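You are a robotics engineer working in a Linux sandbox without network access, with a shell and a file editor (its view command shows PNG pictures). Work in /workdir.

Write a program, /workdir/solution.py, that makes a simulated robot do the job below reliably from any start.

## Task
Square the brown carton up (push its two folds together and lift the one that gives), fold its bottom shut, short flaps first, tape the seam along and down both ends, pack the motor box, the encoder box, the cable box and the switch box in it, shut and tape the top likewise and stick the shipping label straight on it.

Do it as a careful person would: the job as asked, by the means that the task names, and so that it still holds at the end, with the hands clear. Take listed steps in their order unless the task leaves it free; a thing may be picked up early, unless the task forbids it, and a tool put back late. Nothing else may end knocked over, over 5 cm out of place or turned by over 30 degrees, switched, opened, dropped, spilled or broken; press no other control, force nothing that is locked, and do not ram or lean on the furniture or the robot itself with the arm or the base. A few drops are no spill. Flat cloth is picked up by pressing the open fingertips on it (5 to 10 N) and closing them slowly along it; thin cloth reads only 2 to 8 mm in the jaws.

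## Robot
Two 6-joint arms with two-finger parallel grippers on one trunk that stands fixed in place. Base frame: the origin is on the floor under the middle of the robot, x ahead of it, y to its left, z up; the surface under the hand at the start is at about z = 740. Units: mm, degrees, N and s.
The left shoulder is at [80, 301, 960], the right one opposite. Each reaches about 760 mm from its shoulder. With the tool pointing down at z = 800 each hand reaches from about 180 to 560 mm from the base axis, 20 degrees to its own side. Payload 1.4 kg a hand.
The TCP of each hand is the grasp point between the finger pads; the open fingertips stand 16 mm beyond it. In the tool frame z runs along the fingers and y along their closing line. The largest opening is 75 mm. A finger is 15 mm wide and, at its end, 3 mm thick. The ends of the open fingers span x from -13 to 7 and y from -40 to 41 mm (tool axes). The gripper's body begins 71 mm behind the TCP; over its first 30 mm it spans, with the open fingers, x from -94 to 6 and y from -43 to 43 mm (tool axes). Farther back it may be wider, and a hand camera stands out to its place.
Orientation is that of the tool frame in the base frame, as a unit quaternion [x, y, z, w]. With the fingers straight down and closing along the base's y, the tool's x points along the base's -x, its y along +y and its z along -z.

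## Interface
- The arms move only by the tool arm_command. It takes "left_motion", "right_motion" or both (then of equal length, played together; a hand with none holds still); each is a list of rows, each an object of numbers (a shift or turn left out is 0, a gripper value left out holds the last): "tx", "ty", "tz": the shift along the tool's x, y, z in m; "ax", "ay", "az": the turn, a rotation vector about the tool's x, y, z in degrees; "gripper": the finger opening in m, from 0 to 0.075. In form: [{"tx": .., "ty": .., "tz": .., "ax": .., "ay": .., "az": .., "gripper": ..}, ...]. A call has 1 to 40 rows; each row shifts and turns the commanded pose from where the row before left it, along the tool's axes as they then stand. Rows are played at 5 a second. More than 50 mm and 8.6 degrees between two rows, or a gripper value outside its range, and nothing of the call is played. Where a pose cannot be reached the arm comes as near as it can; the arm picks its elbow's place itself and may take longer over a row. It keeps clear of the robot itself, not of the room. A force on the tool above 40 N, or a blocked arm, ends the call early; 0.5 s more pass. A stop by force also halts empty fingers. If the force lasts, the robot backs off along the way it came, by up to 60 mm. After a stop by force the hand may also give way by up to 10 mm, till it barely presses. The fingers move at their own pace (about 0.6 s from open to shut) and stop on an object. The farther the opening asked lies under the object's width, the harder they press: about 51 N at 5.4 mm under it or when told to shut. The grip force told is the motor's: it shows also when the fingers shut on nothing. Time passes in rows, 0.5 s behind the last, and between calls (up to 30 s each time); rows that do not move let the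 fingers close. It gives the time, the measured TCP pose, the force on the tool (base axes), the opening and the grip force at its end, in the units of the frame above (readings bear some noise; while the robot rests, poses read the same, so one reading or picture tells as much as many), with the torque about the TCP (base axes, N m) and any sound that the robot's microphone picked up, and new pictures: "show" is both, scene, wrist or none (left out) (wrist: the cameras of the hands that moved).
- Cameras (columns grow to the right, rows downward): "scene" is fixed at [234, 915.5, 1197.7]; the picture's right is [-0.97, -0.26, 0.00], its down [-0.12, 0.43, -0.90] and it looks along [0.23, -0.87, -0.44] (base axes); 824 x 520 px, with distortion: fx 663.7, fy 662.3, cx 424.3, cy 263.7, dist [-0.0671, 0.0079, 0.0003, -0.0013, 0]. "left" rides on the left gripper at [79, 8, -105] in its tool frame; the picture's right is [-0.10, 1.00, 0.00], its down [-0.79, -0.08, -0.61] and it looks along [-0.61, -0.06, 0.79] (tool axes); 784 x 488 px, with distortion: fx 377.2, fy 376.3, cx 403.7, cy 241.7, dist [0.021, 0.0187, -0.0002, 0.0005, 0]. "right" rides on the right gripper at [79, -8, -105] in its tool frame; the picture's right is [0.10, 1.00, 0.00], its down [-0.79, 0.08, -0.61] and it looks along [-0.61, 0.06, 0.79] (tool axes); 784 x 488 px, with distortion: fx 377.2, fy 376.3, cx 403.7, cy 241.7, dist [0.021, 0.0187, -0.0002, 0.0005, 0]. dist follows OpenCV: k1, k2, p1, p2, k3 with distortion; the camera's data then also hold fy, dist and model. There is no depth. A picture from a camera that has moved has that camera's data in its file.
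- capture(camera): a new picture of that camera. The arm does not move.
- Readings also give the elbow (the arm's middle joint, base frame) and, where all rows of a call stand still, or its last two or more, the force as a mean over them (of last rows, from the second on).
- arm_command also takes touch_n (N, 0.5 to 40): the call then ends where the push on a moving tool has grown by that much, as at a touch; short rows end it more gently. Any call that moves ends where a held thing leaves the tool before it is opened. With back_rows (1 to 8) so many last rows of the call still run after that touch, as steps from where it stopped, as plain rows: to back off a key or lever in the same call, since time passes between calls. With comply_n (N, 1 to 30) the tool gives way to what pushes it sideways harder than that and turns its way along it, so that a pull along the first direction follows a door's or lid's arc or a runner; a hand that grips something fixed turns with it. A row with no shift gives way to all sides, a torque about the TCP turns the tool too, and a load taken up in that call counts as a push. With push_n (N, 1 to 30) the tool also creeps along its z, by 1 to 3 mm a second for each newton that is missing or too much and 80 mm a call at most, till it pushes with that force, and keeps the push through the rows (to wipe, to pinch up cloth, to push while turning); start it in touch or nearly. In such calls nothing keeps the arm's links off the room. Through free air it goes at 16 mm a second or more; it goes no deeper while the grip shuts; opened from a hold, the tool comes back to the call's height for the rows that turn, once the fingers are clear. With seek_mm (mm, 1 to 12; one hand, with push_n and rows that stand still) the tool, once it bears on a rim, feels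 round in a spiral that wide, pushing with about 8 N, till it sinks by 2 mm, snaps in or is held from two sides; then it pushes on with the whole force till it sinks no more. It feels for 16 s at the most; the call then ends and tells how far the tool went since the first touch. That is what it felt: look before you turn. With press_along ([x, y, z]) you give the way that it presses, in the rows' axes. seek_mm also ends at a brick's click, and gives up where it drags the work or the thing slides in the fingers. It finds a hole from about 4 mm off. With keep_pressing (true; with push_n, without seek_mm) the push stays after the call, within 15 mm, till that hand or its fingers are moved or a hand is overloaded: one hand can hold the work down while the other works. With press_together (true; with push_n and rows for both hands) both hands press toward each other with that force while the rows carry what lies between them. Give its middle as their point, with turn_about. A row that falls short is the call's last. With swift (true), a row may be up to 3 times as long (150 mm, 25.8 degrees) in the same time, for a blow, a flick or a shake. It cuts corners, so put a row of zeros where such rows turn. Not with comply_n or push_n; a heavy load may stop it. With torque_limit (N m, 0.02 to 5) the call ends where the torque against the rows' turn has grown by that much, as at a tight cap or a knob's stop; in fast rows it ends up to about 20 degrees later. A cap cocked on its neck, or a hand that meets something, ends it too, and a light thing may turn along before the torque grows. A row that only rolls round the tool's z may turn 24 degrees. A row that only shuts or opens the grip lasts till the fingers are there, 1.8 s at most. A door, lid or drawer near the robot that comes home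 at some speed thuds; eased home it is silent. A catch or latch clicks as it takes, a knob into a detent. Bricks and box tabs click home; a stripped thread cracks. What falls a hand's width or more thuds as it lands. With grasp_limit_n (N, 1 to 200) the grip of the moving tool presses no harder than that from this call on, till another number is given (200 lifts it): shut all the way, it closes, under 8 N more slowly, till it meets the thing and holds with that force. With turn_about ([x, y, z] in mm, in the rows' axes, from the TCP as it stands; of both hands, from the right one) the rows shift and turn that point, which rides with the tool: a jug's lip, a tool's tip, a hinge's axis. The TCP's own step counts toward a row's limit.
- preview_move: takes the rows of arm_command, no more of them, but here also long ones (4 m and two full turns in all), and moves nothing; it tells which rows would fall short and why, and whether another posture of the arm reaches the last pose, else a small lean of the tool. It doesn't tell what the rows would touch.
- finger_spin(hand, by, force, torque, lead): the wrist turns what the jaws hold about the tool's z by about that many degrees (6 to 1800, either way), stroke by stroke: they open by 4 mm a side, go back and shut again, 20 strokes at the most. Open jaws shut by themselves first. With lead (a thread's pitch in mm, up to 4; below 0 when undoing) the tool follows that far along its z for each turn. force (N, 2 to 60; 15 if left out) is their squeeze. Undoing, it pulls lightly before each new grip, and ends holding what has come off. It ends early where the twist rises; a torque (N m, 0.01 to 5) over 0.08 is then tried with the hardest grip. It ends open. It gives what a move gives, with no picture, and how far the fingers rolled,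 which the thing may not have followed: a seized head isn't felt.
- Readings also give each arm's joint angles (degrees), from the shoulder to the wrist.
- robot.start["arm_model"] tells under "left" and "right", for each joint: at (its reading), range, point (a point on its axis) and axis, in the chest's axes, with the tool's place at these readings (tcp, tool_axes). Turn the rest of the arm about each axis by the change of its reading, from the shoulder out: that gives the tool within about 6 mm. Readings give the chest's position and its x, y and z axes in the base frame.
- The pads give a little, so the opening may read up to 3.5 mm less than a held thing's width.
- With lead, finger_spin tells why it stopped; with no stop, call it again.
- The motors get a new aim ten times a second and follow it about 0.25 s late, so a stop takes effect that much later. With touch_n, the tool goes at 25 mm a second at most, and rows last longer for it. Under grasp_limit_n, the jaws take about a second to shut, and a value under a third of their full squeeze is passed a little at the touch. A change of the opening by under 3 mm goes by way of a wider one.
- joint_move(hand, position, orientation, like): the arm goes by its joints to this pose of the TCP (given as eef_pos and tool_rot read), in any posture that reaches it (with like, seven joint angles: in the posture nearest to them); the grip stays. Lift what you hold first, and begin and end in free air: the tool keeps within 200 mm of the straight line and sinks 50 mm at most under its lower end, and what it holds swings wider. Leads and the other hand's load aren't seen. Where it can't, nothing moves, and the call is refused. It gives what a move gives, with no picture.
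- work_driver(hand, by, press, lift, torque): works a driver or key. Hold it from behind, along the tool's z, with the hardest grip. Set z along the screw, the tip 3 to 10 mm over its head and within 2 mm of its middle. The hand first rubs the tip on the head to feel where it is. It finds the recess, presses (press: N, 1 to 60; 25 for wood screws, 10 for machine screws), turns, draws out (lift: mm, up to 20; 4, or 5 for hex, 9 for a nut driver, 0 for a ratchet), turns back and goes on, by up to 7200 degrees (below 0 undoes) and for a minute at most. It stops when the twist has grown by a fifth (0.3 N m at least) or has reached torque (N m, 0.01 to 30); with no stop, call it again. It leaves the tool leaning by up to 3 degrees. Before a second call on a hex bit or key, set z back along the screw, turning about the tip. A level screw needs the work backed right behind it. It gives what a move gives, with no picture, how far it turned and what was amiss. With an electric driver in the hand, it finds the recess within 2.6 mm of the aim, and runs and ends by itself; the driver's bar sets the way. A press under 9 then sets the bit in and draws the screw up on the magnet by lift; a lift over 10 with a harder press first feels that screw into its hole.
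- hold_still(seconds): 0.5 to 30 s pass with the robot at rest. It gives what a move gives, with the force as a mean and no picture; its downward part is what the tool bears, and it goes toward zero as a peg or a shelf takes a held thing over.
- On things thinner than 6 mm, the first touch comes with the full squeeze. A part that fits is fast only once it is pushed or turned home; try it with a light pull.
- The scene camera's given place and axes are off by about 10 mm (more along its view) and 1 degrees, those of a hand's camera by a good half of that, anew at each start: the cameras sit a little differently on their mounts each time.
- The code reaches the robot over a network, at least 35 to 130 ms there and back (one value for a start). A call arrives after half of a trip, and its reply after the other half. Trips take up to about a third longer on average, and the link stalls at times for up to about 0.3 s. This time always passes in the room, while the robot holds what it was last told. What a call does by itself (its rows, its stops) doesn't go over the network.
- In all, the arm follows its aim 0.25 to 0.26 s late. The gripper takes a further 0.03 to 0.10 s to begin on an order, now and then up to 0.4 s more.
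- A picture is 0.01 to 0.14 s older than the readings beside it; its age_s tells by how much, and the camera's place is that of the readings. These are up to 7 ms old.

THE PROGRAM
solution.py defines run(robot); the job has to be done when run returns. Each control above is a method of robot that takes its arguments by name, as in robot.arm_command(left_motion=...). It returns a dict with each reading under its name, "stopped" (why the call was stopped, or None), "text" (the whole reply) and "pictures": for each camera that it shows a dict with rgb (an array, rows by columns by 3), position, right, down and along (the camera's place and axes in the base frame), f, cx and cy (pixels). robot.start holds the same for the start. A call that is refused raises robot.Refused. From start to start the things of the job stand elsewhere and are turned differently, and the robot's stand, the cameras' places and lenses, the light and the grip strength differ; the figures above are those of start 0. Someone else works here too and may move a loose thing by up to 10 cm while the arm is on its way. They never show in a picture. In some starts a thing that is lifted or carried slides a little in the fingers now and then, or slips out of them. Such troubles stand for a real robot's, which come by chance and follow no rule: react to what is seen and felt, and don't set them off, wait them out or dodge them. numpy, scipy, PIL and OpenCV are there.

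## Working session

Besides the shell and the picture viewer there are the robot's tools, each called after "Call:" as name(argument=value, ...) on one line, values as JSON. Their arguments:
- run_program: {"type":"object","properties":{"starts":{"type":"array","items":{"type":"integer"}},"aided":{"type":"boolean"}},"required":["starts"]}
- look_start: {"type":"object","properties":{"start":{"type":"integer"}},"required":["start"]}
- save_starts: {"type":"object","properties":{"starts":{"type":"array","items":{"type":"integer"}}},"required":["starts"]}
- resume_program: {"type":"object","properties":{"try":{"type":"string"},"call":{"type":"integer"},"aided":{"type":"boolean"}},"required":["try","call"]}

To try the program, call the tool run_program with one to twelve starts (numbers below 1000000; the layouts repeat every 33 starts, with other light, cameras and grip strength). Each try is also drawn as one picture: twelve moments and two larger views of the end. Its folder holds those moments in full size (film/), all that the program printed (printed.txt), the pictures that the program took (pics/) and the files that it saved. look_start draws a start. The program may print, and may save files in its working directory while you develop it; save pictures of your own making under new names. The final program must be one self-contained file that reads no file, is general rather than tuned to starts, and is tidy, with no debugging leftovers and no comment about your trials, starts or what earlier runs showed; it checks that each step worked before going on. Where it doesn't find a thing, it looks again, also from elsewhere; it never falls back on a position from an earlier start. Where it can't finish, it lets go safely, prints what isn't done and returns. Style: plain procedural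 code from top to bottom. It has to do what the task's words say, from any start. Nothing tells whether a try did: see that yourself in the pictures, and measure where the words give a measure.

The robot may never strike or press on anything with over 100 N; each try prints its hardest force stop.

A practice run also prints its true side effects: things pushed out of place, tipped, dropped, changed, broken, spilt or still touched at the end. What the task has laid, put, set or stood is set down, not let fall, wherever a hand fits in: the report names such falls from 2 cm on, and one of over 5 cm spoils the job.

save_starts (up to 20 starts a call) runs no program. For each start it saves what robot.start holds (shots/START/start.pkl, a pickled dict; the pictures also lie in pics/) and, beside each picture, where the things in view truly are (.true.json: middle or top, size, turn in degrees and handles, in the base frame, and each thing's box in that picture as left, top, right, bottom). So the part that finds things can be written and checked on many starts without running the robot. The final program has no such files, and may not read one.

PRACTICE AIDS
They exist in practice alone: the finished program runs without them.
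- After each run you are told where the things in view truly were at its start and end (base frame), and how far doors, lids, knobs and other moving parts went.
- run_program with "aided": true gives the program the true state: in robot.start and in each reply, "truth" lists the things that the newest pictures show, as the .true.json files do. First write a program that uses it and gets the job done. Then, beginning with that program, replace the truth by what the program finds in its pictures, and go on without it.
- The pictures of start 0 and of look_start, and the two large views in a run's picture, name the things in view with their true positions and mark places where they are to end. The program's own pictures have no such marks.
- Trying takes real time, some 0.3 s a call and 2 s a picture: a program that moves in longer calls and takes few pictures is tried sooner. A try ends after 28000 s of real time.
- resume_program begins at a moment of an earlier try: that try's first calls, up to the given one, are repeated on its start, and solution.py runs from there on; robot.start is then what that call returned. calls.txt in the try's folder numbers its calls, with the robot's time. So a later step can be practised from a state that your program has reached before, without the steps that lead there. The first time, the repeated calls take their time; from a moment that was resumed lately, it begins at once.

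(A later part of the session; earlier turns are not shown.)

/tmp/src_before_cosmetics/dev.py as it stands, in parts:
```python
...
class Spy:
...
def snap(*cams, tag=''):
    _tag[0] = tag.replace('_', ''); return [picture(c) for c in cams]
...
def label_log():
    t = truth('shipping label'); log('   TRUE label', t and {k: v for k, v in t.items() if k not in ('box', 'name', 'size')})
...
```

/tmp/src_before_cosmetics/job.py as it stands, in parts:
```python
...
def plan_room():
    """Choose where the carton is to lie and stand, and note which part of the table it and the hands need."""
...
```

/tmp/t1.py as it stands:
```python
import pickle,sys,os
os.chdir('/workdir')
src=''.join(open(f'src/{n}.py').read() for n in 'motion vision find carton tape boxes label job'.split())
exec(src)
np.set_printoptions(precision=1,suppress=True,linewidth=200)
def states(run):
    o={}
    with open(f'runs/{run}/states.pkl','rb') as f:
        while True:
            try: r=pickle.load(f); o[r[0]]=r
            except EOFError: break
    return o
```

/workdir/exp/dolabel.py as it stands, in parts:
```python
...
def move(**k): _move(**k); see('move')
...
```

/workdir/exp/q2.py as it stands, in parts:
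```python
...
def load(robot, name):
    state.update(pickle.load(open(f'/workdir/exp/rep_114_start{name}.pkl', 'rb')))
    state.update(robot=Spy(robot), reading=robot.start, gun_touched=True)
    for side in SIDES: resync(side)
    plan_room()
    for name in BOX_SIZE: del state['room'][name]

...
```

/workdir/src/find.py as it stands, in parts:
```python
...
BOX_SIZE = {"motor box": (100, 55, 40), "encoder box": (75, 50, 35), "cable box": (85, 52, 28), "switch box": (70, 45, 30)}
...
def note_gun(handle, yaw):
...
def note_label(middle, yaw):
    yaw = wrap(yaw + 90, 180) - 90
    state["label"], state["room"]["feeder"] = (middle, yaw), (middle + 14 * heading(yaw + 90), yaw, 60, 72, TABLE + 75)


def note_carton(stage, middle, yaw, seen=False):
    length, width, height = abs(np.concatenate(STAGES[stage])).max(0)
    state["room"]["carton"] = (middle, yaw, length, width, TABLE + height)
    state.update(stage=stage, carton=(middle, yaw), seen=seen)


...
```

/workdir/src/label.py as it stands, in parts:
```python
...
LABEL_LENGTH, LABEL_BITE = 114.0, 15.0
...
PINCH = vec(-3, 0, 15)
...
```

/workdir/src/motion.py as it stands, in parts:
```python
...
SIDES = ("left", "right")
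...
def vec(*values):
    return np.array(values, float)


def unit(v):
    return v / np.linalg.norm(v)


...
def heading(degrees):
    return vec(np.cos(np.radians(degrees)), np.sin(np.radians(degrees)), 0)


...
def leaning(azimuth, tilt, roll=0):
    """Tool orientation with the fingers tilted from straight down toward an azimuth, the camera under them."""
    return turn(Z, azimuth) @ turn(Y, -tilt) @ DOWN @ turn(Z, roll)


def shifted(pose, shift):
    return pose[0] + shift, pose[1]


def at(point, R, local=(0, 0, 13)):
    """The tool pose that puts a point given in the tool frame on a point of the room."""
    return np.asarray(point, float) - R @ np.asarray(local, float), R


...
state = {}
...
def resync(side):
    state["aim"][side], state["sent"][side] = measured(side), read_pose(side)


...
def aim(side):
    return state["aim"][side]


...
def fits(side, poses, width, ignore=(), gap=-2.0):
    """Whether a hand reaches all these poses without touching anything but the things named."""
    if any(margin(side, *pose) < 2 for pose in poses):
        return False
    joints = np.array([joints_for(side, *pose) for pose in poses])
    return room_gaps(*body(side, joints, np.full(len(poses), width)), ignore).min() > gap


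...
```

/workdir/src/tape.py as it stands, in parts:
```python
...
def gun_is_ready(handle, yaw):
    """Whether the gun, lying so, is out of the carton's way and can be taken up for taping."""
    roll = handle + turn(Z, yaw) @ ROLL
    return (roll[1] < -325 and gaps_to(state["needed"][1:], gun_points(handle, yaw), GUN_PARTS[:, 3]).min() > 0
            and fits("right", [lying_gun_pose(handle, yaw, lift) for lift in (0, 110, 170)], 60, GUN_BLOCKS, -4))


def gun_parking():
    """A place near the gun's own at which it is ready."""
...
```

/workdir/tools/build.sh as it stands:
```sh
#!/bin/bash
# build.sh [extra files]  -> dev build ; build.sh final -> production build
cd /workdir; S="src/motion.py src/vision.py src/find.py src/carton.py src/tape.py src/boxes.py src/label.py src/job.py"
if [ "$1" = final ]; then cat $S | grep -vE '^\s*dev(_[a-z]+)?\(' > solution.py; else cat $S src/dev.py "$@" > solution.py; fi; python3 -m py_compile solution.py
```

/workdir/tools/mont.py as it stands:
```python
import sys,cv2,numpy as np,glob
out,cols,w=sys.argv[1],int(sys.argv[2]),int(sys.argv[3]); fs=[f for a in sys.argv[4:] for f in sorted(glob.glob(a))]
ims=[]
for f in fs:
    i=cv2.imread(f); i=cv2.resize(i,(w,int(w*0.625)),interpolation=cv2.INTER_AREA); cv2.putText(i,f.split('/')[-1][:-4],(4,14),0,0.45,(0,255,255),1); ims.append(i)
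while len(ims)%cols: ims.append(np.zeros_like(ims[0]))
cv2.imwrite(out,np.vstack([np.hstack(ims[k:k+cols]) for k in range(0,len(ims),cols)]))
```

```bash
cd /workdir/runs && for s in 122 125; do cut -c1-210 118_start$s/log.txt | grep -v "^snap\|FIT\|settle" | tail -17; done; for s in 114 116 117 118 119 120; do grep -h "in hand" 118_start$s/log.txt;  grep -h "w0.0\|w0.[0-9]" 118_start$s/log.txt | head -1| cut -c1-140; done; ls 118_start125 118_start122 | grep png | tr '\n' ' '; python3 ../tools/mont.py /tmp/m.png 3 520 118_start125/s00[23]*.png 118_start122/s00[345]*.png $(ls 118_start119/s00*grip*.png)
```

```text
#2 t=2.8 take_label L[ 290.5  330.2 1039.8] e[ 0.5  0.2 -0.2] F[1.1 1.  1.1] w75.0 
#3 t=5.0 look_from R[ 570.2 -354.4  910.9] e[-1.5 -0.1 -0.7] F[-7.  -0.1 -1.9] w75.0 
#6 t=11.0 take_label R[ 560.5 -340.6  878.9] e[-0.   1.5 -2.9] F[ 1.8  1.1 -0.9] w34.0 
#7 t=12.4 take_label R[ 571.3 -348.   824.5] e[-2.5  1.1  0.7] F[-2.   0.6  1.3] w34.0 
   TRUE label {'centre': [659.0, -389.0, 815.0], 'yaw': -107.0, 'tilt': 0, 'foot_top_z': [814.0, 816.0]}
   TIP [ 580.6 -356.4  815.6]
#9 t=14.2 take_label R[ 604.9 -365.3  824. ] e[0.2 0.3 2.2] F[-2.   1.   0.8] w34.0 
   TRUE label {'centre': [659.0, -389.0, 815.0], 'yaw': -107.0, 'tilt': 0, 'foot_top_z': [814.0, 816.0]}
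   TIP [ 614.2 -373.6  815.3]
#11 t=15.5 take_label R[ 610.2 -363.1  837.6] e[ 5.5  2.4 15.8] F[-1.9  0.2  1.9] w0.2 
   TRUE label {'centre': [666.0, -393.0, 828.0], 'yaw': -111.0, 'tilt': 5, 'foot_top_z': [815.0, 842.0]}
   TIP [ 619.9 -371.4  829.2]
   NOTE label in hand (-12, 54) 4.01 -10.92
#13 t=19.1 take_label R[ 561.2 -342.8  920.8] e[ 0.7 -0.7 -1. ] F[ 1.8 -0.8 -2.2] w0.2 
   TRUE label {'centre': [602.0, -368.0, 879.0], 'yaw': -112.0, 'tilt': 47, 'foot_top_z': [836.0, 922.0]}
   TIP [ 570.6 -351.1  911.9]
EST (array([ 654.3, -385.5,  740. ]), np.float64(-105.98708453704671))
BITE 15
#1 t=2.3 <module> L[ 292.9  329.2 1039.9] e[ 2.9 -0.8 -0.1] F[-0.2 -0.8 -1.4] w74.9 R[ 289.7 -329.9 1039.5] e[-0.3  0.1 -0.5] F[-0.1  0.7  0.8] w74.9 
#2 t=3.1 take_label L[ 292.9  329.  1039.8] e[ 2.9 -1.  -0.2] F[ 0.2 -0.9  0.9] w74.9 
#3 t=5.4 look_from R[ 571.5 -335.   901.4] e[-4.2 -0.2 -0.6] F[-3.8 -0.2  1.1] w74.9 
#6 t=10.0 take_label R[ 570.  -323.7  878.1] e[ 0.3  0.5 -3.7] F[ 0.4  0.3 -0.9] w33.7 
#7 t=11.4 take_label R[ 582.7 -325.9  823.8] e[-1.7  1.6  0. ] F[-1.1  0.8  1.2] w33.7 
   TRUE label {'centre': [677.0, -350.0, 815.0], 'yaw': -103.0, 'tilt': 0, 'foot_top_z': [814.0, 816.0]}
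   TIP [ 593.8 -331.5  815. ]
#9 t=13.1 take_label R[ 617.7 -333.1  824.4] e[-0.8  2.1  2.6] F[-2.9 -0.3  0.2] w33.7 
   TRUE label {'centre': [677.0, -350.0, 815.0], 'yaw': -103.0, 'tilt': 0, 'foot_top_z': [814.0, 816.0]}
   TIP [ 628.9 -338.8  815.6]
#11 t=14.3 take_label R[ 627.5 -333.8  851.3] e[ 9.   1.4 29.4] F[-2.   0.4  1.5] w0.0 stops so far: 1, the hardest at 40 N ; stopped in row 1 (right hand): the force on the tool passed its limit at 40 N (the r
FAILED a move was stopped: stopped in row 1 (right hand): the force on the tool passed its limit at 40 N (the readings are from after the stop); the commanded pose is now the measured one
EST (array([ 670.7, -350. ,  740. ]), np.float64(-102.72569100104901))
   NOTE label in hand (0, 66) 1.49 -0.04
#11 t=15.7 take_label R[ 631.  -285.8  829.4] e[ 2.5  0.4 10.3] F[-2.8 -0.2  1.5] w0.0 
   NOTE label in hand (0, 54) -0.64 1.12
#11 t=13.7 take_label R[ 484.3 -393.2  829.1] e[ 0.5 -0.8  7.3] F[-6.8 -1.4  5.4] w0.6 
   NOTE label in hand (0, 66) 1.09 -0.12
#11 t=15.8 take_label R[ 621.6 -302.   824.4] e[1.7 0.3 5.3] F[-1.3  0.8  2.2] w0.3 
   NOTE label in hand (0, 60) -1.21 -0.05
#11 t=15.1 take_label R[ 582.8 -357.4  827.4] e[ 2.9 -0.6  6.9] F[-0.2  0.3  1.6] w0.2 
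   NOTE label in hand (0, 54) 4.79 0.49
#11 t=14.2 take_label R[ 690.7 -376.5  840.8] e[ 9.8  1.  18.9] F[0.2 0.7 1.3] w0.0 
   NOTE label in hand (12, 60) -0.4 12.18
#14 t=16.8 take_label R[ 586.6 -359.8  828.1] e[ 1.1 -0.2  7.6] F[-1.9  0.4  1.8] w0.3 
film.png s001_findlabel_right.png s002_move_right.png s003_move_right.png s004_grip_right.png s005_move_right.png s006_takelabel_right.png film.png s001_findlabel_right.png s002_move_right.png s003_move_right.png 
```

View /tmp/m.png

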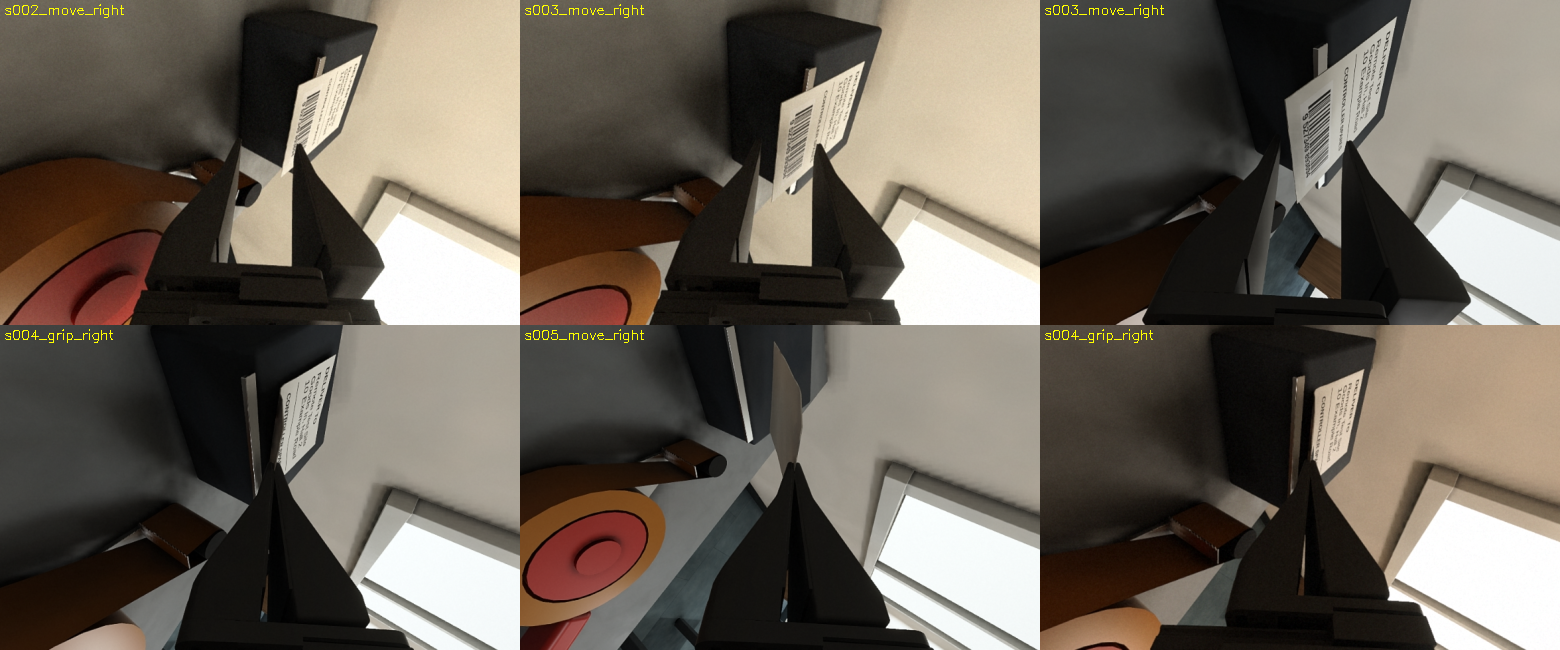

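```bash
cd /workdir && cat > /tmp/a.py <<'EOF'
exec(open('/tmp/t1.py').read())
for L in range(33):
    S=pickle.load(open(f'/workdir/surveys/{L}.pkl','rb')); state.update(S); state.update(errors={s:np.zeros(16) for s in SIDES},carried={s:[] for s in SIDES},gun_touched=True,tried=[])
    plan_room(); note_label(*state['label']); g0=state['gun']
    middle,yaw=state['label']; bite = middle + (20 - LABEL_LENGTH / 2) * heading(yaw + 90) + 73 * Z
    def poses(skew, tilt, roll=90):
        return [at(bite - back * heading(yaw + 90 + skew) + lift * Z, leaning(yaw + 90 + skew, tilt, roll), PINCH)
                for back, lift in ((50, 60), (35, 2), (0, 0), (15, 12), (30, 42), (50, 100))]
    for n in BOX_SIZE: del state['room'][n]
    note_carton('shut at the top',state['square'],-90)
    def best(ign,gap=6): return [max([t for t in range(54,85,3) if fits('right',poses(sk,t),34,ign,gap)],default=0) for sk in (0,-12,12,-24,24)]
    a=best(('feeder',)); c=best(('feeder','roll','handle','roller'))
    print(L,middle[:2].round(),round(yaw),a,'nogun',c)
EOF
python3 /tmp/a.py 2>&1 | tail -34; sed -n 1,62p src/tape.py | grep -v '^\s*$'
```

```text
0 [ 701. -354.] -86 [75, 66, 81, 57, 81] nogun [84, 84, 84, 84, 84]
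1 [ 658. -417.] -117 [0, 0, 0, 0, 63] nogun [0, 0, 0, 0, 81]
2 [ 693. -266.] -119 [66, 0, 66, 0, 63] nogun [84, 0, 84, 0, 84]
3 [ 636. -361.] -77 [69, 69, 75, 69, 81] nogun [84, 78, 84, 78, 84]
4 [ 618. -337.] -88 [0, 57, 0, 57, 0] nogun [75, 75, 81, 75, 84]
5 [ 672. -457.] -63 [81, 54, 81, 0, 0] nogun [84, 84, 84, 84, 0]
6 [ 796. -334.] -52 [0, 81, 0, 63, 0] nogun [0, 84, 0, 84, 0]
7 [ 574. -302.] -119 [66, 0, 66, 0, 66] nogun [66, 0, 72, 0, 69]
8 [ 623. -385.] -88 [0, 0, 0, 57, 0] nogun [78, 75, 84, 75, 84]
9 [ 724. -393.] -63 [66, 60, 81, 60, 0] nogun [84, 84, 84, 84, 0]
10 [ 667. -227.] -117 [66, 0, 63, 0, 57] nogun [69, 0, 63, 0, 57]
11 [ 623. -285.] -89 [0, 57, 0, 57, 0] nogun [75, 75, 78, 78, 84]
12 [ 592. -338.] -87 [63, 63, 60, 66, 57] nogun [75, 72, 78, 72, 84]
13 [ 676. -437.] -89 [0, 0, 0, 57, 0] nogun [84, 84, 84, 84, 84]
14 [ 701. -355.] -90 [0, 0, 0, 57, 66] nogun [84, 84, 84, 84, 84]
15 [ 689. -314.] -117 [69, 0, 69, 0, 69] nogun [84, 84, 84, 0, 84]
16 [ 658. -305.] -95 [0, 0, 0, 0, 0] nogun [78, 78, 81, 81, 84]
17 [ 544. -378.] -71 [0, 0, 0, 0, 0] nogun [81, 75, 84, 69, 84]
18 [ 660. -328.] -120 [69, 0, 66, 84, 63] nogun [84, 84, 81, 84, 78]
19 [ 625. -349.] -76 [63, 60, 63, 60, 66] nogun [81, 78, 84, 75, 84]
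20 [ 740. -401.] -113 [57, 60, 57, 0, 0] nogun [84, 84, 84, 84, 84]
21 [ 628. -348.] -76 [0, 0, 60, 0, 81] nogun [81, 78, 84, 75, 84]
22 [ 738. -399.] -62 [0, 0, 0, 0, 0] nogun [84, 84, 0, 84, 0]
23 [ 663. -385.] -106 [60, 63, 60, 66, 0] nogun [81, 81, 81, 84, 84]
24 [ 622. -339.] -67 [84, 81, 84, 78, 84] nogun [84, 81, 84, 78, 84]
25 [ 639. -305.] -119 [69, 75, 69, 0, 69] nogun [81, 84, 78, 0, 78]
26 [ 674. -350.] -102 [57, 57, 57, 66, 0] nogun [81, 81, 81, 84, 84]
27 [ 633. -390.] -111 [57, 57, 57, 0, 0] nogun [78, 78, 78, 84, 81]
28 [ 574. -440.] -90 [0, 0, 0, 57, 0] nogun [78, 72, 81, 72, 84]
29 [ 557. -381.] -84 [0, 0, 0, 60, 0] nogun [75, 69, 81, 69, 84]
30 [ 705. -401.] -101 [0, 0, 0, 0, 57] nogun [84, 84, 84, 84, 84]
31 [ 584. -432.] -57 [84, 81, 84, 81, 0] nogun [84, 84, 84, 84, 0]
32 [ 623. -334.] -89 [0, 57, 0, 57, 0] nogun [75, 75, 81, 75, 84]
# ---------------------------------------------------------------- tape gun
# The gun's own frame has its origin in the middle of the handle, x toward the roller and z up as it lies.
GUN_GRASP = vec(45, 0, -9)
TOOL_IN_GUN = turn(Y, -12) @ np.diag([1.0, -1.0, -1.0])
ROLLER = TOOL_IN_GUN.T @ (vec(235, -33.5, 0) - GUN_GRASP)
GUN_WEIGHT = (4.2 * Z, TOOL_IN_GUN.T @ (vec(110, 5, -3) - GUN_GRASP))
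GUN_PARTS = np.array([(x, 0, 0, 18) for x in (-45, -15, 75, 195)] + [(230, -28, z, 18) for z in (-14, 14)]
                     + [(133 + x, 25.5 + y, 0, 32) for x in (-20, 20) for y in (-20, 20)])
GUN_BALLS = [(*TOOL_IN_GUN.T @ (part[:3] - GUN_GRASP), part[3]) for part in GUN_PARTS]
GUN_BLOCKS, ROLL, HANDLE_WIDTH = ("roll", "handle", "roller"), vec(133, 25.5, 0), 21.8
def over_handle(handle, yaw, height):
    """The pose for shifting the gun; it leans as the gun's first place calls for."""
    return handle + 16 * heading(yaw) + height * Z, leaning(yaw, np.interp(state["gun_at_first"][0][0], (250, 430), (-12, 12)))
def lying_gun_pose(handle, yaw, lift=0.0):
    frame = turn(Z, yaw)
    return handle + (29 + lift) * Z + frame @ GUN_GRASP, frame @ TOOL_IN_GUN
def gun_path(goal, goal_yaw):
    """Places of the gun on its way to another one, turning about its roll."""
    handle, yaw = state["gun"]
    start, end = handle + turn(Z, yaw) @ ROLL, goal + turn(Z, goal_yaw) @ ROLL
    return [(start + t * (end - start) - turn(Z, yaw + t * (goal_yaw - yaw)) @ ROLL, yaw + t * (goal_yaw - yaw))
            for t in np.linspace(0, 1, 6)]
def gun_points(handle, yaw):
    return (handle + 29 * Z + GUN_PARTS[:, :3] @ turn(Z, yaw).T)[None]
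def gun_is_ready(handle, yaw):
    """Whether the gun, lying so, is out of the carton's way and can be taken up for taping."""
    roll = handle + turn(Z, yaw) @ ROLL
    return (roll[1] < -325 and gaps_to(state["needed"][1:], gun_points(handle, yaw), GUN_PARTS[:, 3]).min() > 0
            and fits("right", [lying_gun_pose(handle, yaw, lift) for lift in (0, 110, 170)], 60, GUN_BLOCKS, -4))
def gun_parking():
    """A place near the gun's own at which it is ready."""
    handle, yaw = state["gun"]
    roll = handle + turn(Z, yaw) @ ROLL
    options = [(abs(angle - 54) + np.hypot(dx, dy) / 3, angle, dx, dy) for angle in range(42, 71, 4)
               for dx in range(-100, 101, 20) for dy in (0, -15, -30, -50, -70)]
    least = min(room_gaps(gun_points(handle, yaw), GUN_PARTS[:, 3], ("table", *GUN_BLOCKS)).min() - 1, 10)
    for _, angle, dx, dy in sorted(options):
        spot = vec(roll[0] + dx, min(roll[1], -338) + dy, TABLE)
        goal = spot - turn(Z, angle) @ ROLL
        safe = spot[1] > state["table_edge"] + 55 and spot[0] > state["gun_at_first"][0][0] + 25
        if (safe and all(gun_is_ready(goal + 8 * way * Y, angle + 3 * way) for way in (-1, 1))
                and all(room_gaps(gun_points(*place), GUN_PARTS[:, 3], ("table", *GUN_BLOCKS)).min() > least
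                        and fits("right", [over_handle(*place, height) for height in (26, 130)], 66, GUN_BLOCKS, -4)
                        for place in gun_path(goal, angle))):
            return goal, angle
    raise Failed("there is no room for the tape gun")
```

```bash
cd /workdir && cat > /tmp/a.py <<'EOF'
exec(open('/tmp/t1.py').read())
for L in range(33):
    S=pickle.load(open(f'/workdir/surveys/{L}.pkl','rb')); state.update(S); state.update(errors={s:np.zeros(16) for s in SIDES},carried={s:[] for s in SIDES},gun_touched=True,tried=[])
    plan_room(); note_label(*state['label']); g0=state['gun']
    middle,yaw=state['label']; bite = middle + (20 - LABEL_LENGTH / 2) * heading(yaw + 90) + 73 * Z
    def poses(skew, tilt, roll=90):
        return [at(bite - back * heading(yaw + 90 + skew) + lift * Z, leaning(yaw + 90 + skew, tilt, roll), PINCH)
                for back, lift in ((50, 60), (35, 2), (0, 0), (15, 12), (30, 42), (50, 100))]
    def best(ign,gap=4): return [max([t for t in range(51,85,3) if fits('right',poses(sk,t),34,ign,gap)],default=0) for sk in (0,-12,12,-24,24)]
    try: park=g0 if gun_is_ready(*g0) else gun_parking()
    except Failed: park=g0
    for n in BOX_SIZE: del state['room'][n]
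    note_carton('shut at the top',state['square'],-90)
    a=best(('feeder',)); note_gun(*park); c=best(('feeder',))
    print(L,a,'parked',c)
EOF
python3 /tmp/a.py 2>&1 | tail -34 | paste - - 
cat > exp/q4.py <<'EOF'

SHOW = None
def run(robot):
    k = int(open('/workdir/exp/count').read()); open('count', 'w').write(str(k))
    state.update(pickle.load(open('/workdir/exp/rep_114_start125.pkl', 'rb')))
    state.update(robot=Spy(robot), reading=robot.start)
    resync('left'); resync('right'); globals()['K'] = k
    exec(open('/workdir/exp/dopinch.py').read(), globals())
EOF
cat > exp/dopinch.py <<'EOF'
def see(tag): snap('right', tag=tag); label_log()
p0 = aim('right'); f = unit(vec(*p0[1][:2, 2], 0))
move(speed=40, right=shifted(p0, 6 * f)); p0 = aim('right'); see('deeper')
for lift, w in ((8, 34), (14, 34), (14, 26), (15, 18), (16, 10), (16, 5), (16, 0)):
    move(speed=40, right=shifted(p0, lift * Z), grips={'right': w}); see(f'l{lift}w{w}')
move(speed=45, right=[shifted(p0, l * Z - b * f) for b, l in ((15, 25), (30, 45), (50, 100))]); see('up')
EOF
echo 0 > exp/count; tools/build.sh exp/q4.py
```

```text
0 [78, 69, 81, 60, 81] parked [69, 66, 75, 66, 81]	1 [0, 0, 0, 0, 66] parked [0, 0, 0, 0, 66]
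2 [69, 0, 69, 0, 66] parked [84, 0, 69, 0, 69]	3 [72, 69, 75, 69, 81] parked [81, 69, 81, 69, 81]
4 [0, 60, 0, 60, 0] parked [51, 0, 63, 0, 69]	5 [81, 66, 81, 0, 0] parked [81, 81, 81, 69, 0]
6 [0, 81, 0, 69, 0] parked [0, 81, 0, 81, 0]	7 [66, 0, 69, 0, 69] parked [66, 0, 69, 0, 66]
8 [0, 60, 0, 60, 0] parked [66, 66, 69, 60, 81]	9 [72, 63, 81, 63, 0] parked [81, 81, 81, 75, 0]
10 [69, 0, 63, 0, 60] parked [69, 0, 63, 0, 60]	11 [0, 60, 0, 60, 0] parked [63, 63, 63, 66, 60]
12 [66, 66, 63, 66, 63] parked [0, 0, 0, 0, 63]	13 [0, 54, 0, 60, 0] parked [60, 54, 66, 0, 72]
14 [0, 0, 0, 60, 72] parked [60, 51, 66, 0, 72]	15 [69, 0, 72, 0, 72] parked [69, 78, 72, 0, 72]
16 [0, 0, 0, 57, 0] parked [51, 60, 0, 63, 0]	17 [0, 0, 0, 0, 60] parked [72, 69, 81, 66, 81]
18 [69, 0, 69, 84, 66] parked [66, 0, 66, 0, 63]	19 [66, 66, 66, 63, 69] parked [72, 69, 81, 66, 81]
20 [60, 63, 60, 69, 0] parked [0, 0, 0, 0, 60]	21 [51, 0, 66, 0, 81] parked [69, 66, 81, 66, 81]
22 [57, 0, 0, 0, 0] parked [81, 81, 0, 69, 0]	23 [63, 66, 63, 69, 0] parked [0, 51, 0, 60, 0]
24 [84, 81, 84, 78, 84] parked [81, 69, 81, 66, 81]	25 [69, 78, 69, 0, 69] parked [69, 0, 69, 0, 69]
26 [60, 63, 60, 66, 0] parked [0, 0, 60, 60, 63]	27 [60, 60, 60, 69, 0] parked [51, 0, 60, 0, 63]
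28 [0, 60, 0, 60, 0] parked [66, 66, 69, 63, 81]	29 [0, 60, 0, 63, 0] parked [60, 0, 66, 0, 75]
30 [0, 0, 0, 0, 63] parked [66, 60, 66, 60, 69]	31 [84, 81, 84, 81, 0] parked [81, 81, 84, 81, 0]
32 [0, 60, 0, 60, 0] parked [54, 0, 63, 54, 69]	
```

Call:
resume_program(try="118_start125", call=9, aided=true)

```text
start 125: the program ran to its end; ended at 24 s after 18 calls; force stops 0; side effects: spares label is still touched; picture: runs/119_start125/film.png
truly, at the start (base frame, mm): brown carton middle [368.0, 60.0, 742.0], turned -84.0 degrees; motor box middle [414.0, 311.0, 760.0], turned 4.0 degrees; brown carton inside top [324.0, 56.0, 828.0], turned -84.0 degrees; encoder box middle [575.0, 245.0, 757.0], turned -40.0 degrees; cable box middle [546.0, 373.0, 754.0], turned -56.0 degrees; switch box middle [695.0, 241.0, 755.0], turned -117.0 degrees; shipping label middle [677.0, -350.0, 815.0], turned -103.0 degrees; brown carton back bottom flap middle [292.0, -118.0, 752.0], turned to 0.0 degrees (shut 90.0, open 0.0); brown carton left wall middle [365.0, 95.0, 749.0], turned to 2.0 degrees (shut 90.0, open 0.0); brown carton left bottom flap middle [275.0, 86.0, 749.0], turned to 0.0 degrees (shut 90.0, open 0.0); brown carton right bottom flap middle [299.0, -153.0, 745.0], turned to -0.0 degrees (shut 90.0, open 0.0); brown carton front bottom flap middle [275.0, 51.0, 742.0], turned to 0.0 degrees (shut 90.0, open 0.0); brown carton back wall middle [385.0, -109.0, 752.0], turned to 178.0 degrees (shut 90.0, open 0.0); brown carton right wall middle [389.0, -144.0, 745.0], turned to 2.0 degrees (shut 90.0, open 0.0); brown carton left top flap middle [454.0, 104.0, 749.0], turned to 0.0 degrees (shut 90.0, open 0.0); brown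 carton front top flap middle [462.0, 69.0, 742.0], turned to 0.0 degrees (shut 90.0, open 0.0)
truly, at the end (base frame, mm): brown carton middle [368.0, 60.0, 742.0], turned -84.0 degrees; motor box middle [414.0, 311.0, 760.0], turned 4.0 degrees; brown carton inside top [324.0, 56.0, 828.0], turned -84.0 degrees; encoder box middle [575.0, 245.0, 757.0], turned -40.0 degrees; cable box middle [546.0, 373.0, 754.0], turned -56.0 degrees; switch box middle [695.0, 241.0, 755.0], turned -117.0 degrees; shipping label middle [618.0, -341.0, 881.0], turned -103.0 degrees; red tape gun middle [452.0, -369.0, 769.0], turned 8.0 degrees; label feeder middle [702.0, -356.0, 777.0], turned -103.0 degrees; brown carton right top flap middle [478.0, -135.0, 745.0], turned to -0.0 degrees (shut 90.0, open 0.0); brown carton back top flap middle [479.0, -100.0, 752.0], turned to 0.0 degrees (shut 90.0, open 0.0); brown carton right wall middle [389.0, -144.0, 745.0], turned to 2.0 degrees (shut 90.0, open 0.0); brown carton back wall middle [385.0, -109.0, 752.0], turned to 178.0 degrees (shut 90.0, open 0.0); tennis ball middle [475.0, 510.0, 777.0], turned -122.0 degrees; brown carton right bottom flap middle [299.0, -153.0, 745.0], turned to -0.0 degrees (shut 90.0, open 0.0); brown carton left bottom flap middle [275.0, 86.0, 749.0], turned to 0.0 degrees (shut 90.0, open 0.0)
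truly, parts that move: brown carton back bottom flap turns from 90 (shut) to 0 (open) degrees: 0 at the start, 0 to 0 on the way, 0 at the end; brown carton left wall turns from 90 (shut) to 0 (open) degrees: 2 at the start, 2 to 2 on the way, 2 at the end; brown carton left bottom flap turns from 90 (shut) to 0 (open) degrees: 0 at the start, 0 to 0 on the way, 0 at the end; brown carton right bottom flap turns from 90 (shut) to 0 (open) degrees: -0 at the start, -0 to -0 on the way, -0 at the end; brown carton front bottom flap turns from 90 (shut) to 0 (open) degrees: 0 at the start, 0 to 0 on the way, 0 at the end; brown carton back wall turns from 90 (shut) to 0 (open) degrees: 178 at the start, 178 to 178 on the way, 178 at the end; brown carton right wall turns from 90 (shut) to 0 (open) degrees: 2 at the start, 2 to 2 on the way, 2 at the end; brown carton left top flap turns from 90 (shut) to 0 (open) degrees: 0 at the start, 0 to 0 on the way, 0 at the end
```

```bash
cd /workdir/runs && D=$(ls -d *_start125 | tail -1); echo $D; grep -v "^snap" $D/log.txt | cut -c1-150
```

```text
119_start125
#1 t=13.8 <module> R[ 623.4 -334.4  824.5] e[-0.2  0.1  0.2] F[-1.5  0.2  1. ] w33.7 
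   TRUE label {'centre': [677.0, -350.0, 815.0], 'yaw': -103.0, 'tilt': 0, 'foot_top_z': [814.0, 816.0]}
#3 t=14.7 <module> R[ 622.1 -334.2  823.5] e[-1.5  0.2 -8.9] F[ 0.9 -0.9 -0.9] w33.7 
   TRUE label {'centre': [677.0, -350.0, 815.0], 'yaw': -103.0, 'tilt': 0, 'foot_top_z': [814.0, 816.0]}
#5 t=15.6 <module> R[ 622.3 -334.3  831.4] e[-1.3  0.2 -7. ] F[ 3.4 -0.7 -2.5] w33.7 
   TRUE label {'centre': [677.0, -350.0, 815.0], 'yaw': -103.0, 'tilt': 0, 'foot_top_z': [814.0, 816.0]}
#7 t=16.6 <module> R[ 621.5 -334.6  830.1] e[-2.  -0.2 -8.3] F[-0.8  1.   0.4] w26.7 
   TRUE label {'centre': [677.0, -350.0, 815.0], 'yaw': -103.0, 'tilt': 0, 'foot_top_z': [815.0, 816.0]}
#9 t=17.5 <module> R[ 619.6 -334.4  827.9] e[ -4.    0.  -11.5] F[ 0.1 -0.2 -1.9] w17.5 
   TRUE label {'centre': [677.0, -350.0, 816.0], 'yaw': -103.0, 'tilt': 0, 'foot_top_z': [815.0, 817.0]}
#11 t=18.4 <module> R[ 620.5 -334.5  830.5] e[-3.  -0.1 -9.9] F[ 1.5 -0.7 -1. ] w9.2 
   TRUE label {'centre': [678.0, -350.0, 820.0], 'yaw': -103.0, 'tilt': 0, 'foot_top_z': [815.0, 824.0]}
#13 t=19.6 <module> R[ 621.7 -334.7  831.7] e[-1.9 -0.2 -8.6] F[ 0.1  1.  -0.7] w5.9 
   TRUE label {'centre': [678.0, -350.0, 822.0], 'yaw': -103.0, 'tilt': 0, 'foot_top_z': [815.0, 828.0]}
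#15 t=20.9 <module> R[ 625.6 -335.1  838.4] e[ 2.  -0.7 -2. ] F[ 0.2  0.6 -0.8] w0.0 
   TRUE label {'centre': [680.0, -351.0, 826.0], 'yaw': -103.0, 'tilt': 0, 'foot_top_z': [815.0, 838.0]}
#17 t=24.0 <module> R[ 576.3 -325.8  920.1] e[ 1.5 -2.7 -4.3] F[ 2.1 -0.4 -1.2] w0.3 
   TRUE label {'centre': [618.0, -341.0, 881.0], 'yaw': -103.0, 'tilt': 48, 'foot_top_z': [840.0, 922.0]}
```

```bash
cd /workdir && wc -l src/*.py && cat src/job.py
```

```text
   248 src/boxes.py
   300 src/carton.py
   134 src/dev.py
   294 src/find.py
   221 src/job.py
    82 src/label.py
   451 src/motion.py
   191 src/tape.py
   387 src/vision.py
  2308 total


# ---------------------------------------------------------------- the job

TRIES = 6
# What a quarter turn makes of each stage, and what quarter_turn has to know of it.
TURNS = {"a tube": ("open at the bottom", 89, 136, (10, 0)), "lying the other way": ("shut at the bottom", 89, 136, (10, 0)),
         "shut at the bottom": ("lying on its side", 136, 89, (0, 0)), "lying on its side": ("open at the top", 89, 54, (-24, 8))}


def station(xs, y, yaw, along, half_width):
    """The first of these places at which the carton, reaching so far along itself, keeps clear of the instruction board."""
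    rim = block(np.linspace(*along, 15), np.linspace(-half_width, half_width, 9), (20,))
    x = next((x for x in xs if gaps_to([state["room"]["board", 0]], placed(rim, (x, y, yaw))[None], 0).min() > 12), xs[-1])
    return vec(x, y, TABLE)


def plan_room():
    """Choose where the carton is to lie and stand, and note which part of the table it and the hands need."""
    middle, yaw = state["planned_for"] = state["carton"]
    square = station(np.arange(np.clip(middle[0] - 45, 400, 420), 355, -5), 20, SQUARE_YAW, (-150, 260), 136)
    state.update(square=square, flat=square - 55 * Y)
    for end, x in (("bottom", 405), ("top", 430)):
        state[end] = station(np.arange(x, x - 35, -5), -10, TAPING_YAW, (-124, 124), 89)
    state["needed"] = [(vec(600, -200, 0), 0, 500, 375, 900), (square + vec(25, 135, 0), 0, 65, 140, 900),
                       (state["flat"], SQUARE_YAW, 216, 146, 900), (state["flat"] + 15 * X, SQUARE_YAW, 262, 45, 900)]
    state["needed"] += [(middle + t * (state["flat"] - middle), yaw + t * (SQUARE_YAW - yaw), 205 + 8 * t, 134 + 8 * t, 900)
                        for t in np.linspace(0, 1, 6)]


def make_gun_ready():
    for _ in range(3):
        find_gun(state["room"]["roll"][0])
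        dev_gun()
        if gun_is_ready(*state["gun"]):
            return
        shift_gun(*gun_parking())
    raise Failed("the tape gun does not stay where it is put")


def put_gun_back():
    goal, goal_yaw = state["gun_at_first"]
    for _ in range(3):
        find_gun(state["room"]["roll"][0])
        dev_gun()
        if np.linalg.norm(state["gun"][0] - goal) < 20 and abs(state["gun"][1] - goal_yaw) < 10:
            return
        shift_gun(goal, goal_yaw)
    raise Failed("the tape gun does not stay where it is put")


def make_room():
    """Move the tape gun and the boxes out of the way of the carton."""
    plan_room()
    find_lost_boxes()
    rest("left")
    make_gun_ready()
    rest("right")
    for _ in range(12):
        names = [name for name in BOX_SIZE if in_the_way(name, *state["room"][name][:2])]
        if not names:
            return
        move_a_box(names)
    raise Failed("the boxes are still in the way")


def bring_flat():
    """Drag the flat carton to where both hands can push hard on its folds."""
    for off, turned in ((18, 5), (25, 7), (35, 9)):
        middle, yaw = carton(*OPENINGS)
        if OPENINGS[state["stage"]] > 10 or np.linalg.norm(middle - state["flat"]) < off and abs(yaw - SQUARE_YAW) < turned:
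            return
        if np.linalg.norm(middle - state["planned_for"][0]) > 40:
            make_room()
        drag_flat(middle, yaw, state["flat"])
        note_carton(state["stage"], state["flat"], SQUARE_YAW)
        state["planned_for"] = state["carton"]
    raise Failed("the flat carton does not follow the fingers")


def square_up():
    bring_flat()
    (middle, yaw), angle = state["carton"], OPENINGS[state["stage"]]
    if state["stage"] == "a tube":
        return
    fold = take_folds(middle, yaw, angle)
    if angle < 10:
        crack_open(fold, yaw)
    raise_walls(fold, yaw, angle if angle > 10 else 45)
    note_carton("a tube", vec(*fold[:2], TABLE) + LONG / 2 * heading(yaw), yaw)
    carton(*OPENINGS)
    require(state["stage"] == "a tube", "the carton did not stay square")


def bring_to(station_name, slack=1.0):
    """Slide the carton to a station, held a little under its top."""
    goal, goal_yaw = state[station_name], SQUARE_YAW if station_name == "square" else TAPING_YAW
    off, turned = slack * (vec(25, 6) if station_name == "square" else vec(14, 3.5))
    height = (UPRIGHT_TOP if state["stage"].endswith("top") else INVERTED_TOP) - 38
    for _ in range(4):
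        middle, yaw = carton()
        if np.linalg.norm(middle - goal) < off and abs(yaw - goal_yaw) < turned:
            return
        slide(middle, yaw, goal, goal_yaw, height, *((1.5, 9) if state["packed"] else (0.7, 6)))
        note_carton(state["stage"], goal, goal_yaw)
    raise Failed("the carton does not go where it is pushed")


def turn_over():
    after, *how = TURNS[state["stage"]]
    bring_to("square", slack=1.45)
    quarter_turn(*state["carton"], *how)
    note_carton(after, state["square"], SQUARE_YAW)


def turn_bottom_up():
    carton("a tube", "open at the bottom")
    if state["stage"] == "a tube":
        turn_over()
        carton()


def turn_upright():
    for _ in range(7):
        find_rolled_carton()
        if state["stage"] == "open at the top":
            return
        turn_over()
    raise Failed("the carton does not stay upright")


def fold_short(end, top):
    bring_to("square")
    fold_short_flaps(*carton(), top, end == "top")
    note_carton(f"half shut at the {end}", *state["carton"])
    require(not flaps_stand(find_carton(state["stage"]), end, "open", "half shut"), "a short flap sprang back up")


def shut_and_tape(end, top):
    half_shut, shut = f"half shut at the {end}", f"shut at the {end}"
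    if state["taped"] != end:
        carton(half_shut, shut)
        if state["jammed"]:
            fold_short(end, top)
        make_gun_ready()
        bring_to(end)
        fold_long_flaps(*carton(), top, end == "top")
        note_carton(shut, *state["carton"])
        find_carton(shut, sides=["right"])
        take_gun()
        bare = lay_tape(*state["carton"], top)
        require(not bare, "no tape went on " + " and ".join(bare))
        state["taped"] = end
        rest("left")
        lay_gun_down()
    if flaps_stand(find_carton(shut), end, "half shut", "shut"):
        state["taped"] = None
        raise Failed("the tape does not hold the flaps")


def pack(name):
    bring_to("square")
    rest("right")
    find_lost_boxes()
    for _ in range(8):
        if name in state["packed"]:
            return
        taking = best_grasp(name, *state["room"][name][:2], PACKING_GRASPS)
        if taking is None:
            move_a_box([name])
        elif pick_box(name, *taking):
            lower_into_carton(name, taking[1])
            note_carton(state["stage"], *state["carton"])
    raise Failed(f"the {name} cannot be taken up")


JOB = [("finding the things", survey), ("making room", make_room), ("squaring the carton", square_up),
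       ("turning its bottom up", turn_bottom_up),
       ("folding the short bottom flaps", fold_short, "bottom", INVERTED_TOP),
       ("shutting and taping the bottom", shut_and_tape, "bottom", INVERTED_TOP),
       ("sliding the carton back", bring_to, "square"), ("turning it upright", turn_upright),
       *((f"packing the {name}", pack, name) for name in BOX_SIZE),
       ("folding the short top flaps", fold_short, "top", UPRIGHT_TOP),
       ("shutting and taping the top", shut_and_tape, "top", UPRIGHT_TOP),
       ("putting the tape gun back", put_gun_back), ("sliding the carton back", bring_to, "square"),
       ("taking the label", take_label), ("laying it on the carton", lay_label), ("pressing it down", press_label),
       ("clearing the hands", rest)]


def let_go():
    """Take the hands out of the way and put down what they hold."""
    state["seen"] = False
    if state["box"] and not holds_box():
        state["box"], state["carried"]["left"], state["lost_at"] = None, [], vec(*tip("left")[:2], TABLE)
    holds_gun()
    get_clear()
    with suppress(Failed):
        if holds_gun():
            lay_gun_down()
        if state["box"]:
            set_box_down(*state["box"])


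def persist(step, *arguments):
    for _ in range(TRIES):
        try:
            step(*arguments)
            return True
        except Exception as trouble:
            print(f"Trouble: {trouble}.")
            let_go()
    return False


def run(robot):
    begin(robot)
    for k, (_, *step) in enumerate(JOB):
        if not persist(*step):
            print("Not done: " + "; ".join(name for name, *_ in JOB[k:]) + ".")
            return
    print("The carton is packed, taped and labelled.")
```

```bash
cd /workdir && cat src/label.py && cat exp/dopinch.py && cat exp/dolabel.py && cat exp/q3.py
```

```text
# ---------------------------------------------------------------- label

LABEL_LENGTH, LABEL_BITE = 114.0, 15.0
LABEL_ON_CARTON = [block((-57, 57), (-38, 38), (UPRIGHT_TOP - 2 - TABLE,))]
PINCH = vec(-3, 0, 15)


def pinch_off_line(point, azimuth):
    """How far the right fingertips stand to the left of a level line, and by how much they are turned from it."""
    return vec((tip("right", PINCH) - point) @ heading(azimuth + 90), wrap(bearing(measured("right")[1][:, 2]) - azimuth))


def take_label():
    """Pinch the end that stands out from the feeder and peel the label off; notes how it sits in the fingers."""
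    rest("left")
    find_label(state["label"][0])
    middle, yaw = state["label"]
    bite = middle + (LABEL_BITE - LABEL_LENGTH / 2) * heading(yaw + 90) + 73 * Z

    def poses(skew, tilt):
        return [at(bite - back * heading(yaw + 90 + skew) + lift * Z, leaning(yaw + 90 + skew, tilt, 90), PINCH)
                for back, lift in ((50, 60), (35, 2), (0, 0), (15, 12), (30, 42), (50, 100))]

    grasps = [(skew, tilt) for gap in (8, 0) for skew in (0, -12, 12, -24, 24) for tilt in (66, 60, 54)
              if fits("right", poses(skew, tilt), 34, ("feeder",), gap)]
    require(grasps, "the label is out of reach")
    above, before, pinching, *peeling = poses(*grasps[0])
    swing(right=above, grips={"right": 34})
    move(speed=80, right=before)
    move(speed=40, right=pinching)
    grip(2, right=0)
    state["label_in_hand"] = pinch_off_line(middle, yaw + 90)
    dev_note('label in hand', grasps[0], *state["label_in_hand"])
    move(speed=45, right=peeling)
    view = snapshot("right")
    require(coverage([view], LABEL_ON_FEEDER, (*middle[:2], yaw), "white") < 0.5, "the label stayed on the feeder")
    state["carried"]["right"] = [(-3, 0, z, 30) for z in (45, 85)]


def dab(spot, yaw, lift=0.0, push=0.0):
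    return pressing("left", at(spot + lift * Z, leaning(yaw, 30, -90), PINCH), -push * Z)


def lay_label():
    """Lay the label's free end on the near flap, hold it there and let go of the other end."""
    (middle, yaw), (u, v) = state["carton"], axes_of(state["carton"][1])
    place = middle - 42 * v
    free_end = place + (UPRIGHT_TOP - 2 - TABLE) * Z - (LABEL_LENGTH / 2 - 11) * u
    aside, skew = state["label_in_hand"]

    def held(slope, lift=0.0, back=0.0, tilt=66):
        reach = (LABEL_LENGTH - LABEL_BITE) * (np.cos(np.radians(slope)) * u + np.sin(np.radians(slope)) * Z)
        return at(free_end + reach + lift * Z + back * u - aside * v, leaning(yaw + 180 + skew, tilt, 90), PINCH)

    swing(right=held(38, 45), left=dab(free_end - 30 * u, yaw, 80), grips={"left": 0})
    move(speed=50, right=held(38, 15))
    dev_note('label hover', *pinch_off_line(place, yaw + 180))
    aside, skew = 2 * state["label_in_hand"] - pinch_off_line(place, yaw + 180)
    move(speed=50, right=[held(38), held(28), held(18), held(9)])
    dev_note('label laid', *pinch_off_line(place, yaw + 180))
    move(speed=60, left=[dab(free_end + along * u, yaw, *how) for along in (12, 40) for how in ((14,), (0, 8), (0, 8), (14,))][:-1])
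    state["carried"]["right"], state["label"] = [], (place, yaw)
    grip(2, right=10)
    move(speed=60, right=[held(9, 0, 25), held(9, 25, 55, 60), held(9, 70, 95, 45)])
    dev('label_free')
    move(speed=110, left=dab(free_end + 40 * u, yaw, 30))


def press_label():
    """Press the label down all over, and see that it lies straight."""
    (middle, yaw), (u, v) = state["label"], axes_of(state["label"][1])
    spots = [middle + (UPRIGHT_TOP - 2 - TABLE) * Z + along * u + (k % 3 - 1) * 23 * v for k, along in enumerate(range(-49, 50, 7))]
    swing(left=dab(spots[0], yaw, 30), grips={"left": 0})
    dabs = [dab(spot, yaw, *how) for spot in spots for how in ((16,), (0, 8), (0, 8), (0, 8), (16,))]
    move(speed=90, left=dabs + [dab(spots[-1], yaw, 70)])
    place = locate(find_carton(state["stage"]), LABEL_ON_CARTON, "white", around(middle, yaw, 60, 30), 0.35)
    dev_label(place)
    require(place is not None, "the label is not to be seen on the carton")
    state["label"] = on_table(place)
    require(abs(wrap(place[2] - state["carton"][1], 90)) < 10, "the label does not lie straight")
def see(tag): snap('right', tag=tag); label_log()
p0 = aim('right'); f = unit(vec(*p0[1][:2, 2], 0))
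move(speed=40, right=shifted(p0, 6 * f)); p0 = aim('right'); see('deeper')
for lift, w in ((8, 34), (14, 34), (14, 26), (15, 18), (16, 10), (16, 5), (16, 0)):
    move(speed=40, right=shifted(p0, lift * Z), grips={'right': w}); see(f'l{lift}w{w}')
move(speed=45, right=[shifted(p0, l * Z - b * f) for b, l in ((15, 25), (30, 45), (50, 100))]); see('up')
LABEL_BITE = 15 + {114: -6, 115: -6, 116: -8, 117: 10, 118: 8, 119: -8, 120: 12, 121: 6, 123: -4, 124: 10}.get(S, 0)
log('BITE', LABEL_BITE)
rest()
_move, _grip, _swing = move, grip, swing
def see(tag): snap('right', tag=tag); label_log(); log('   TIP', tip('right', PINCH))
def move(**k): _move(**k); see('move')
def grip(*a, **k): _grip(*a, **k); see('grip')
try: take_label()
except Failed as e: log('FAILED', e)
log('EST', state['label'])

SHOW = None
def which(robot):
    for s in range(114, 126):
        r = pickle.load(open(f'/workdir/shots/{s}/start.pkl', 'rb'))
        if np.allclose(r['pictures']['scene']['position'], robot.start['pictures']['scene']['position'], atol=0.2): return s
def run(robot):
    s = which(robot); globals()['S'] = s
    state.update(pickle.load(open(f'/workdir/exp/rep_114_start{s}.pkl', 'rb')))
    state.update(robot=Spy(robot), reading=robot.start)
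    for side in SIDES: resync(side)
    exec(open('/workdir/exp/dolabel.py').read(), globals())
```

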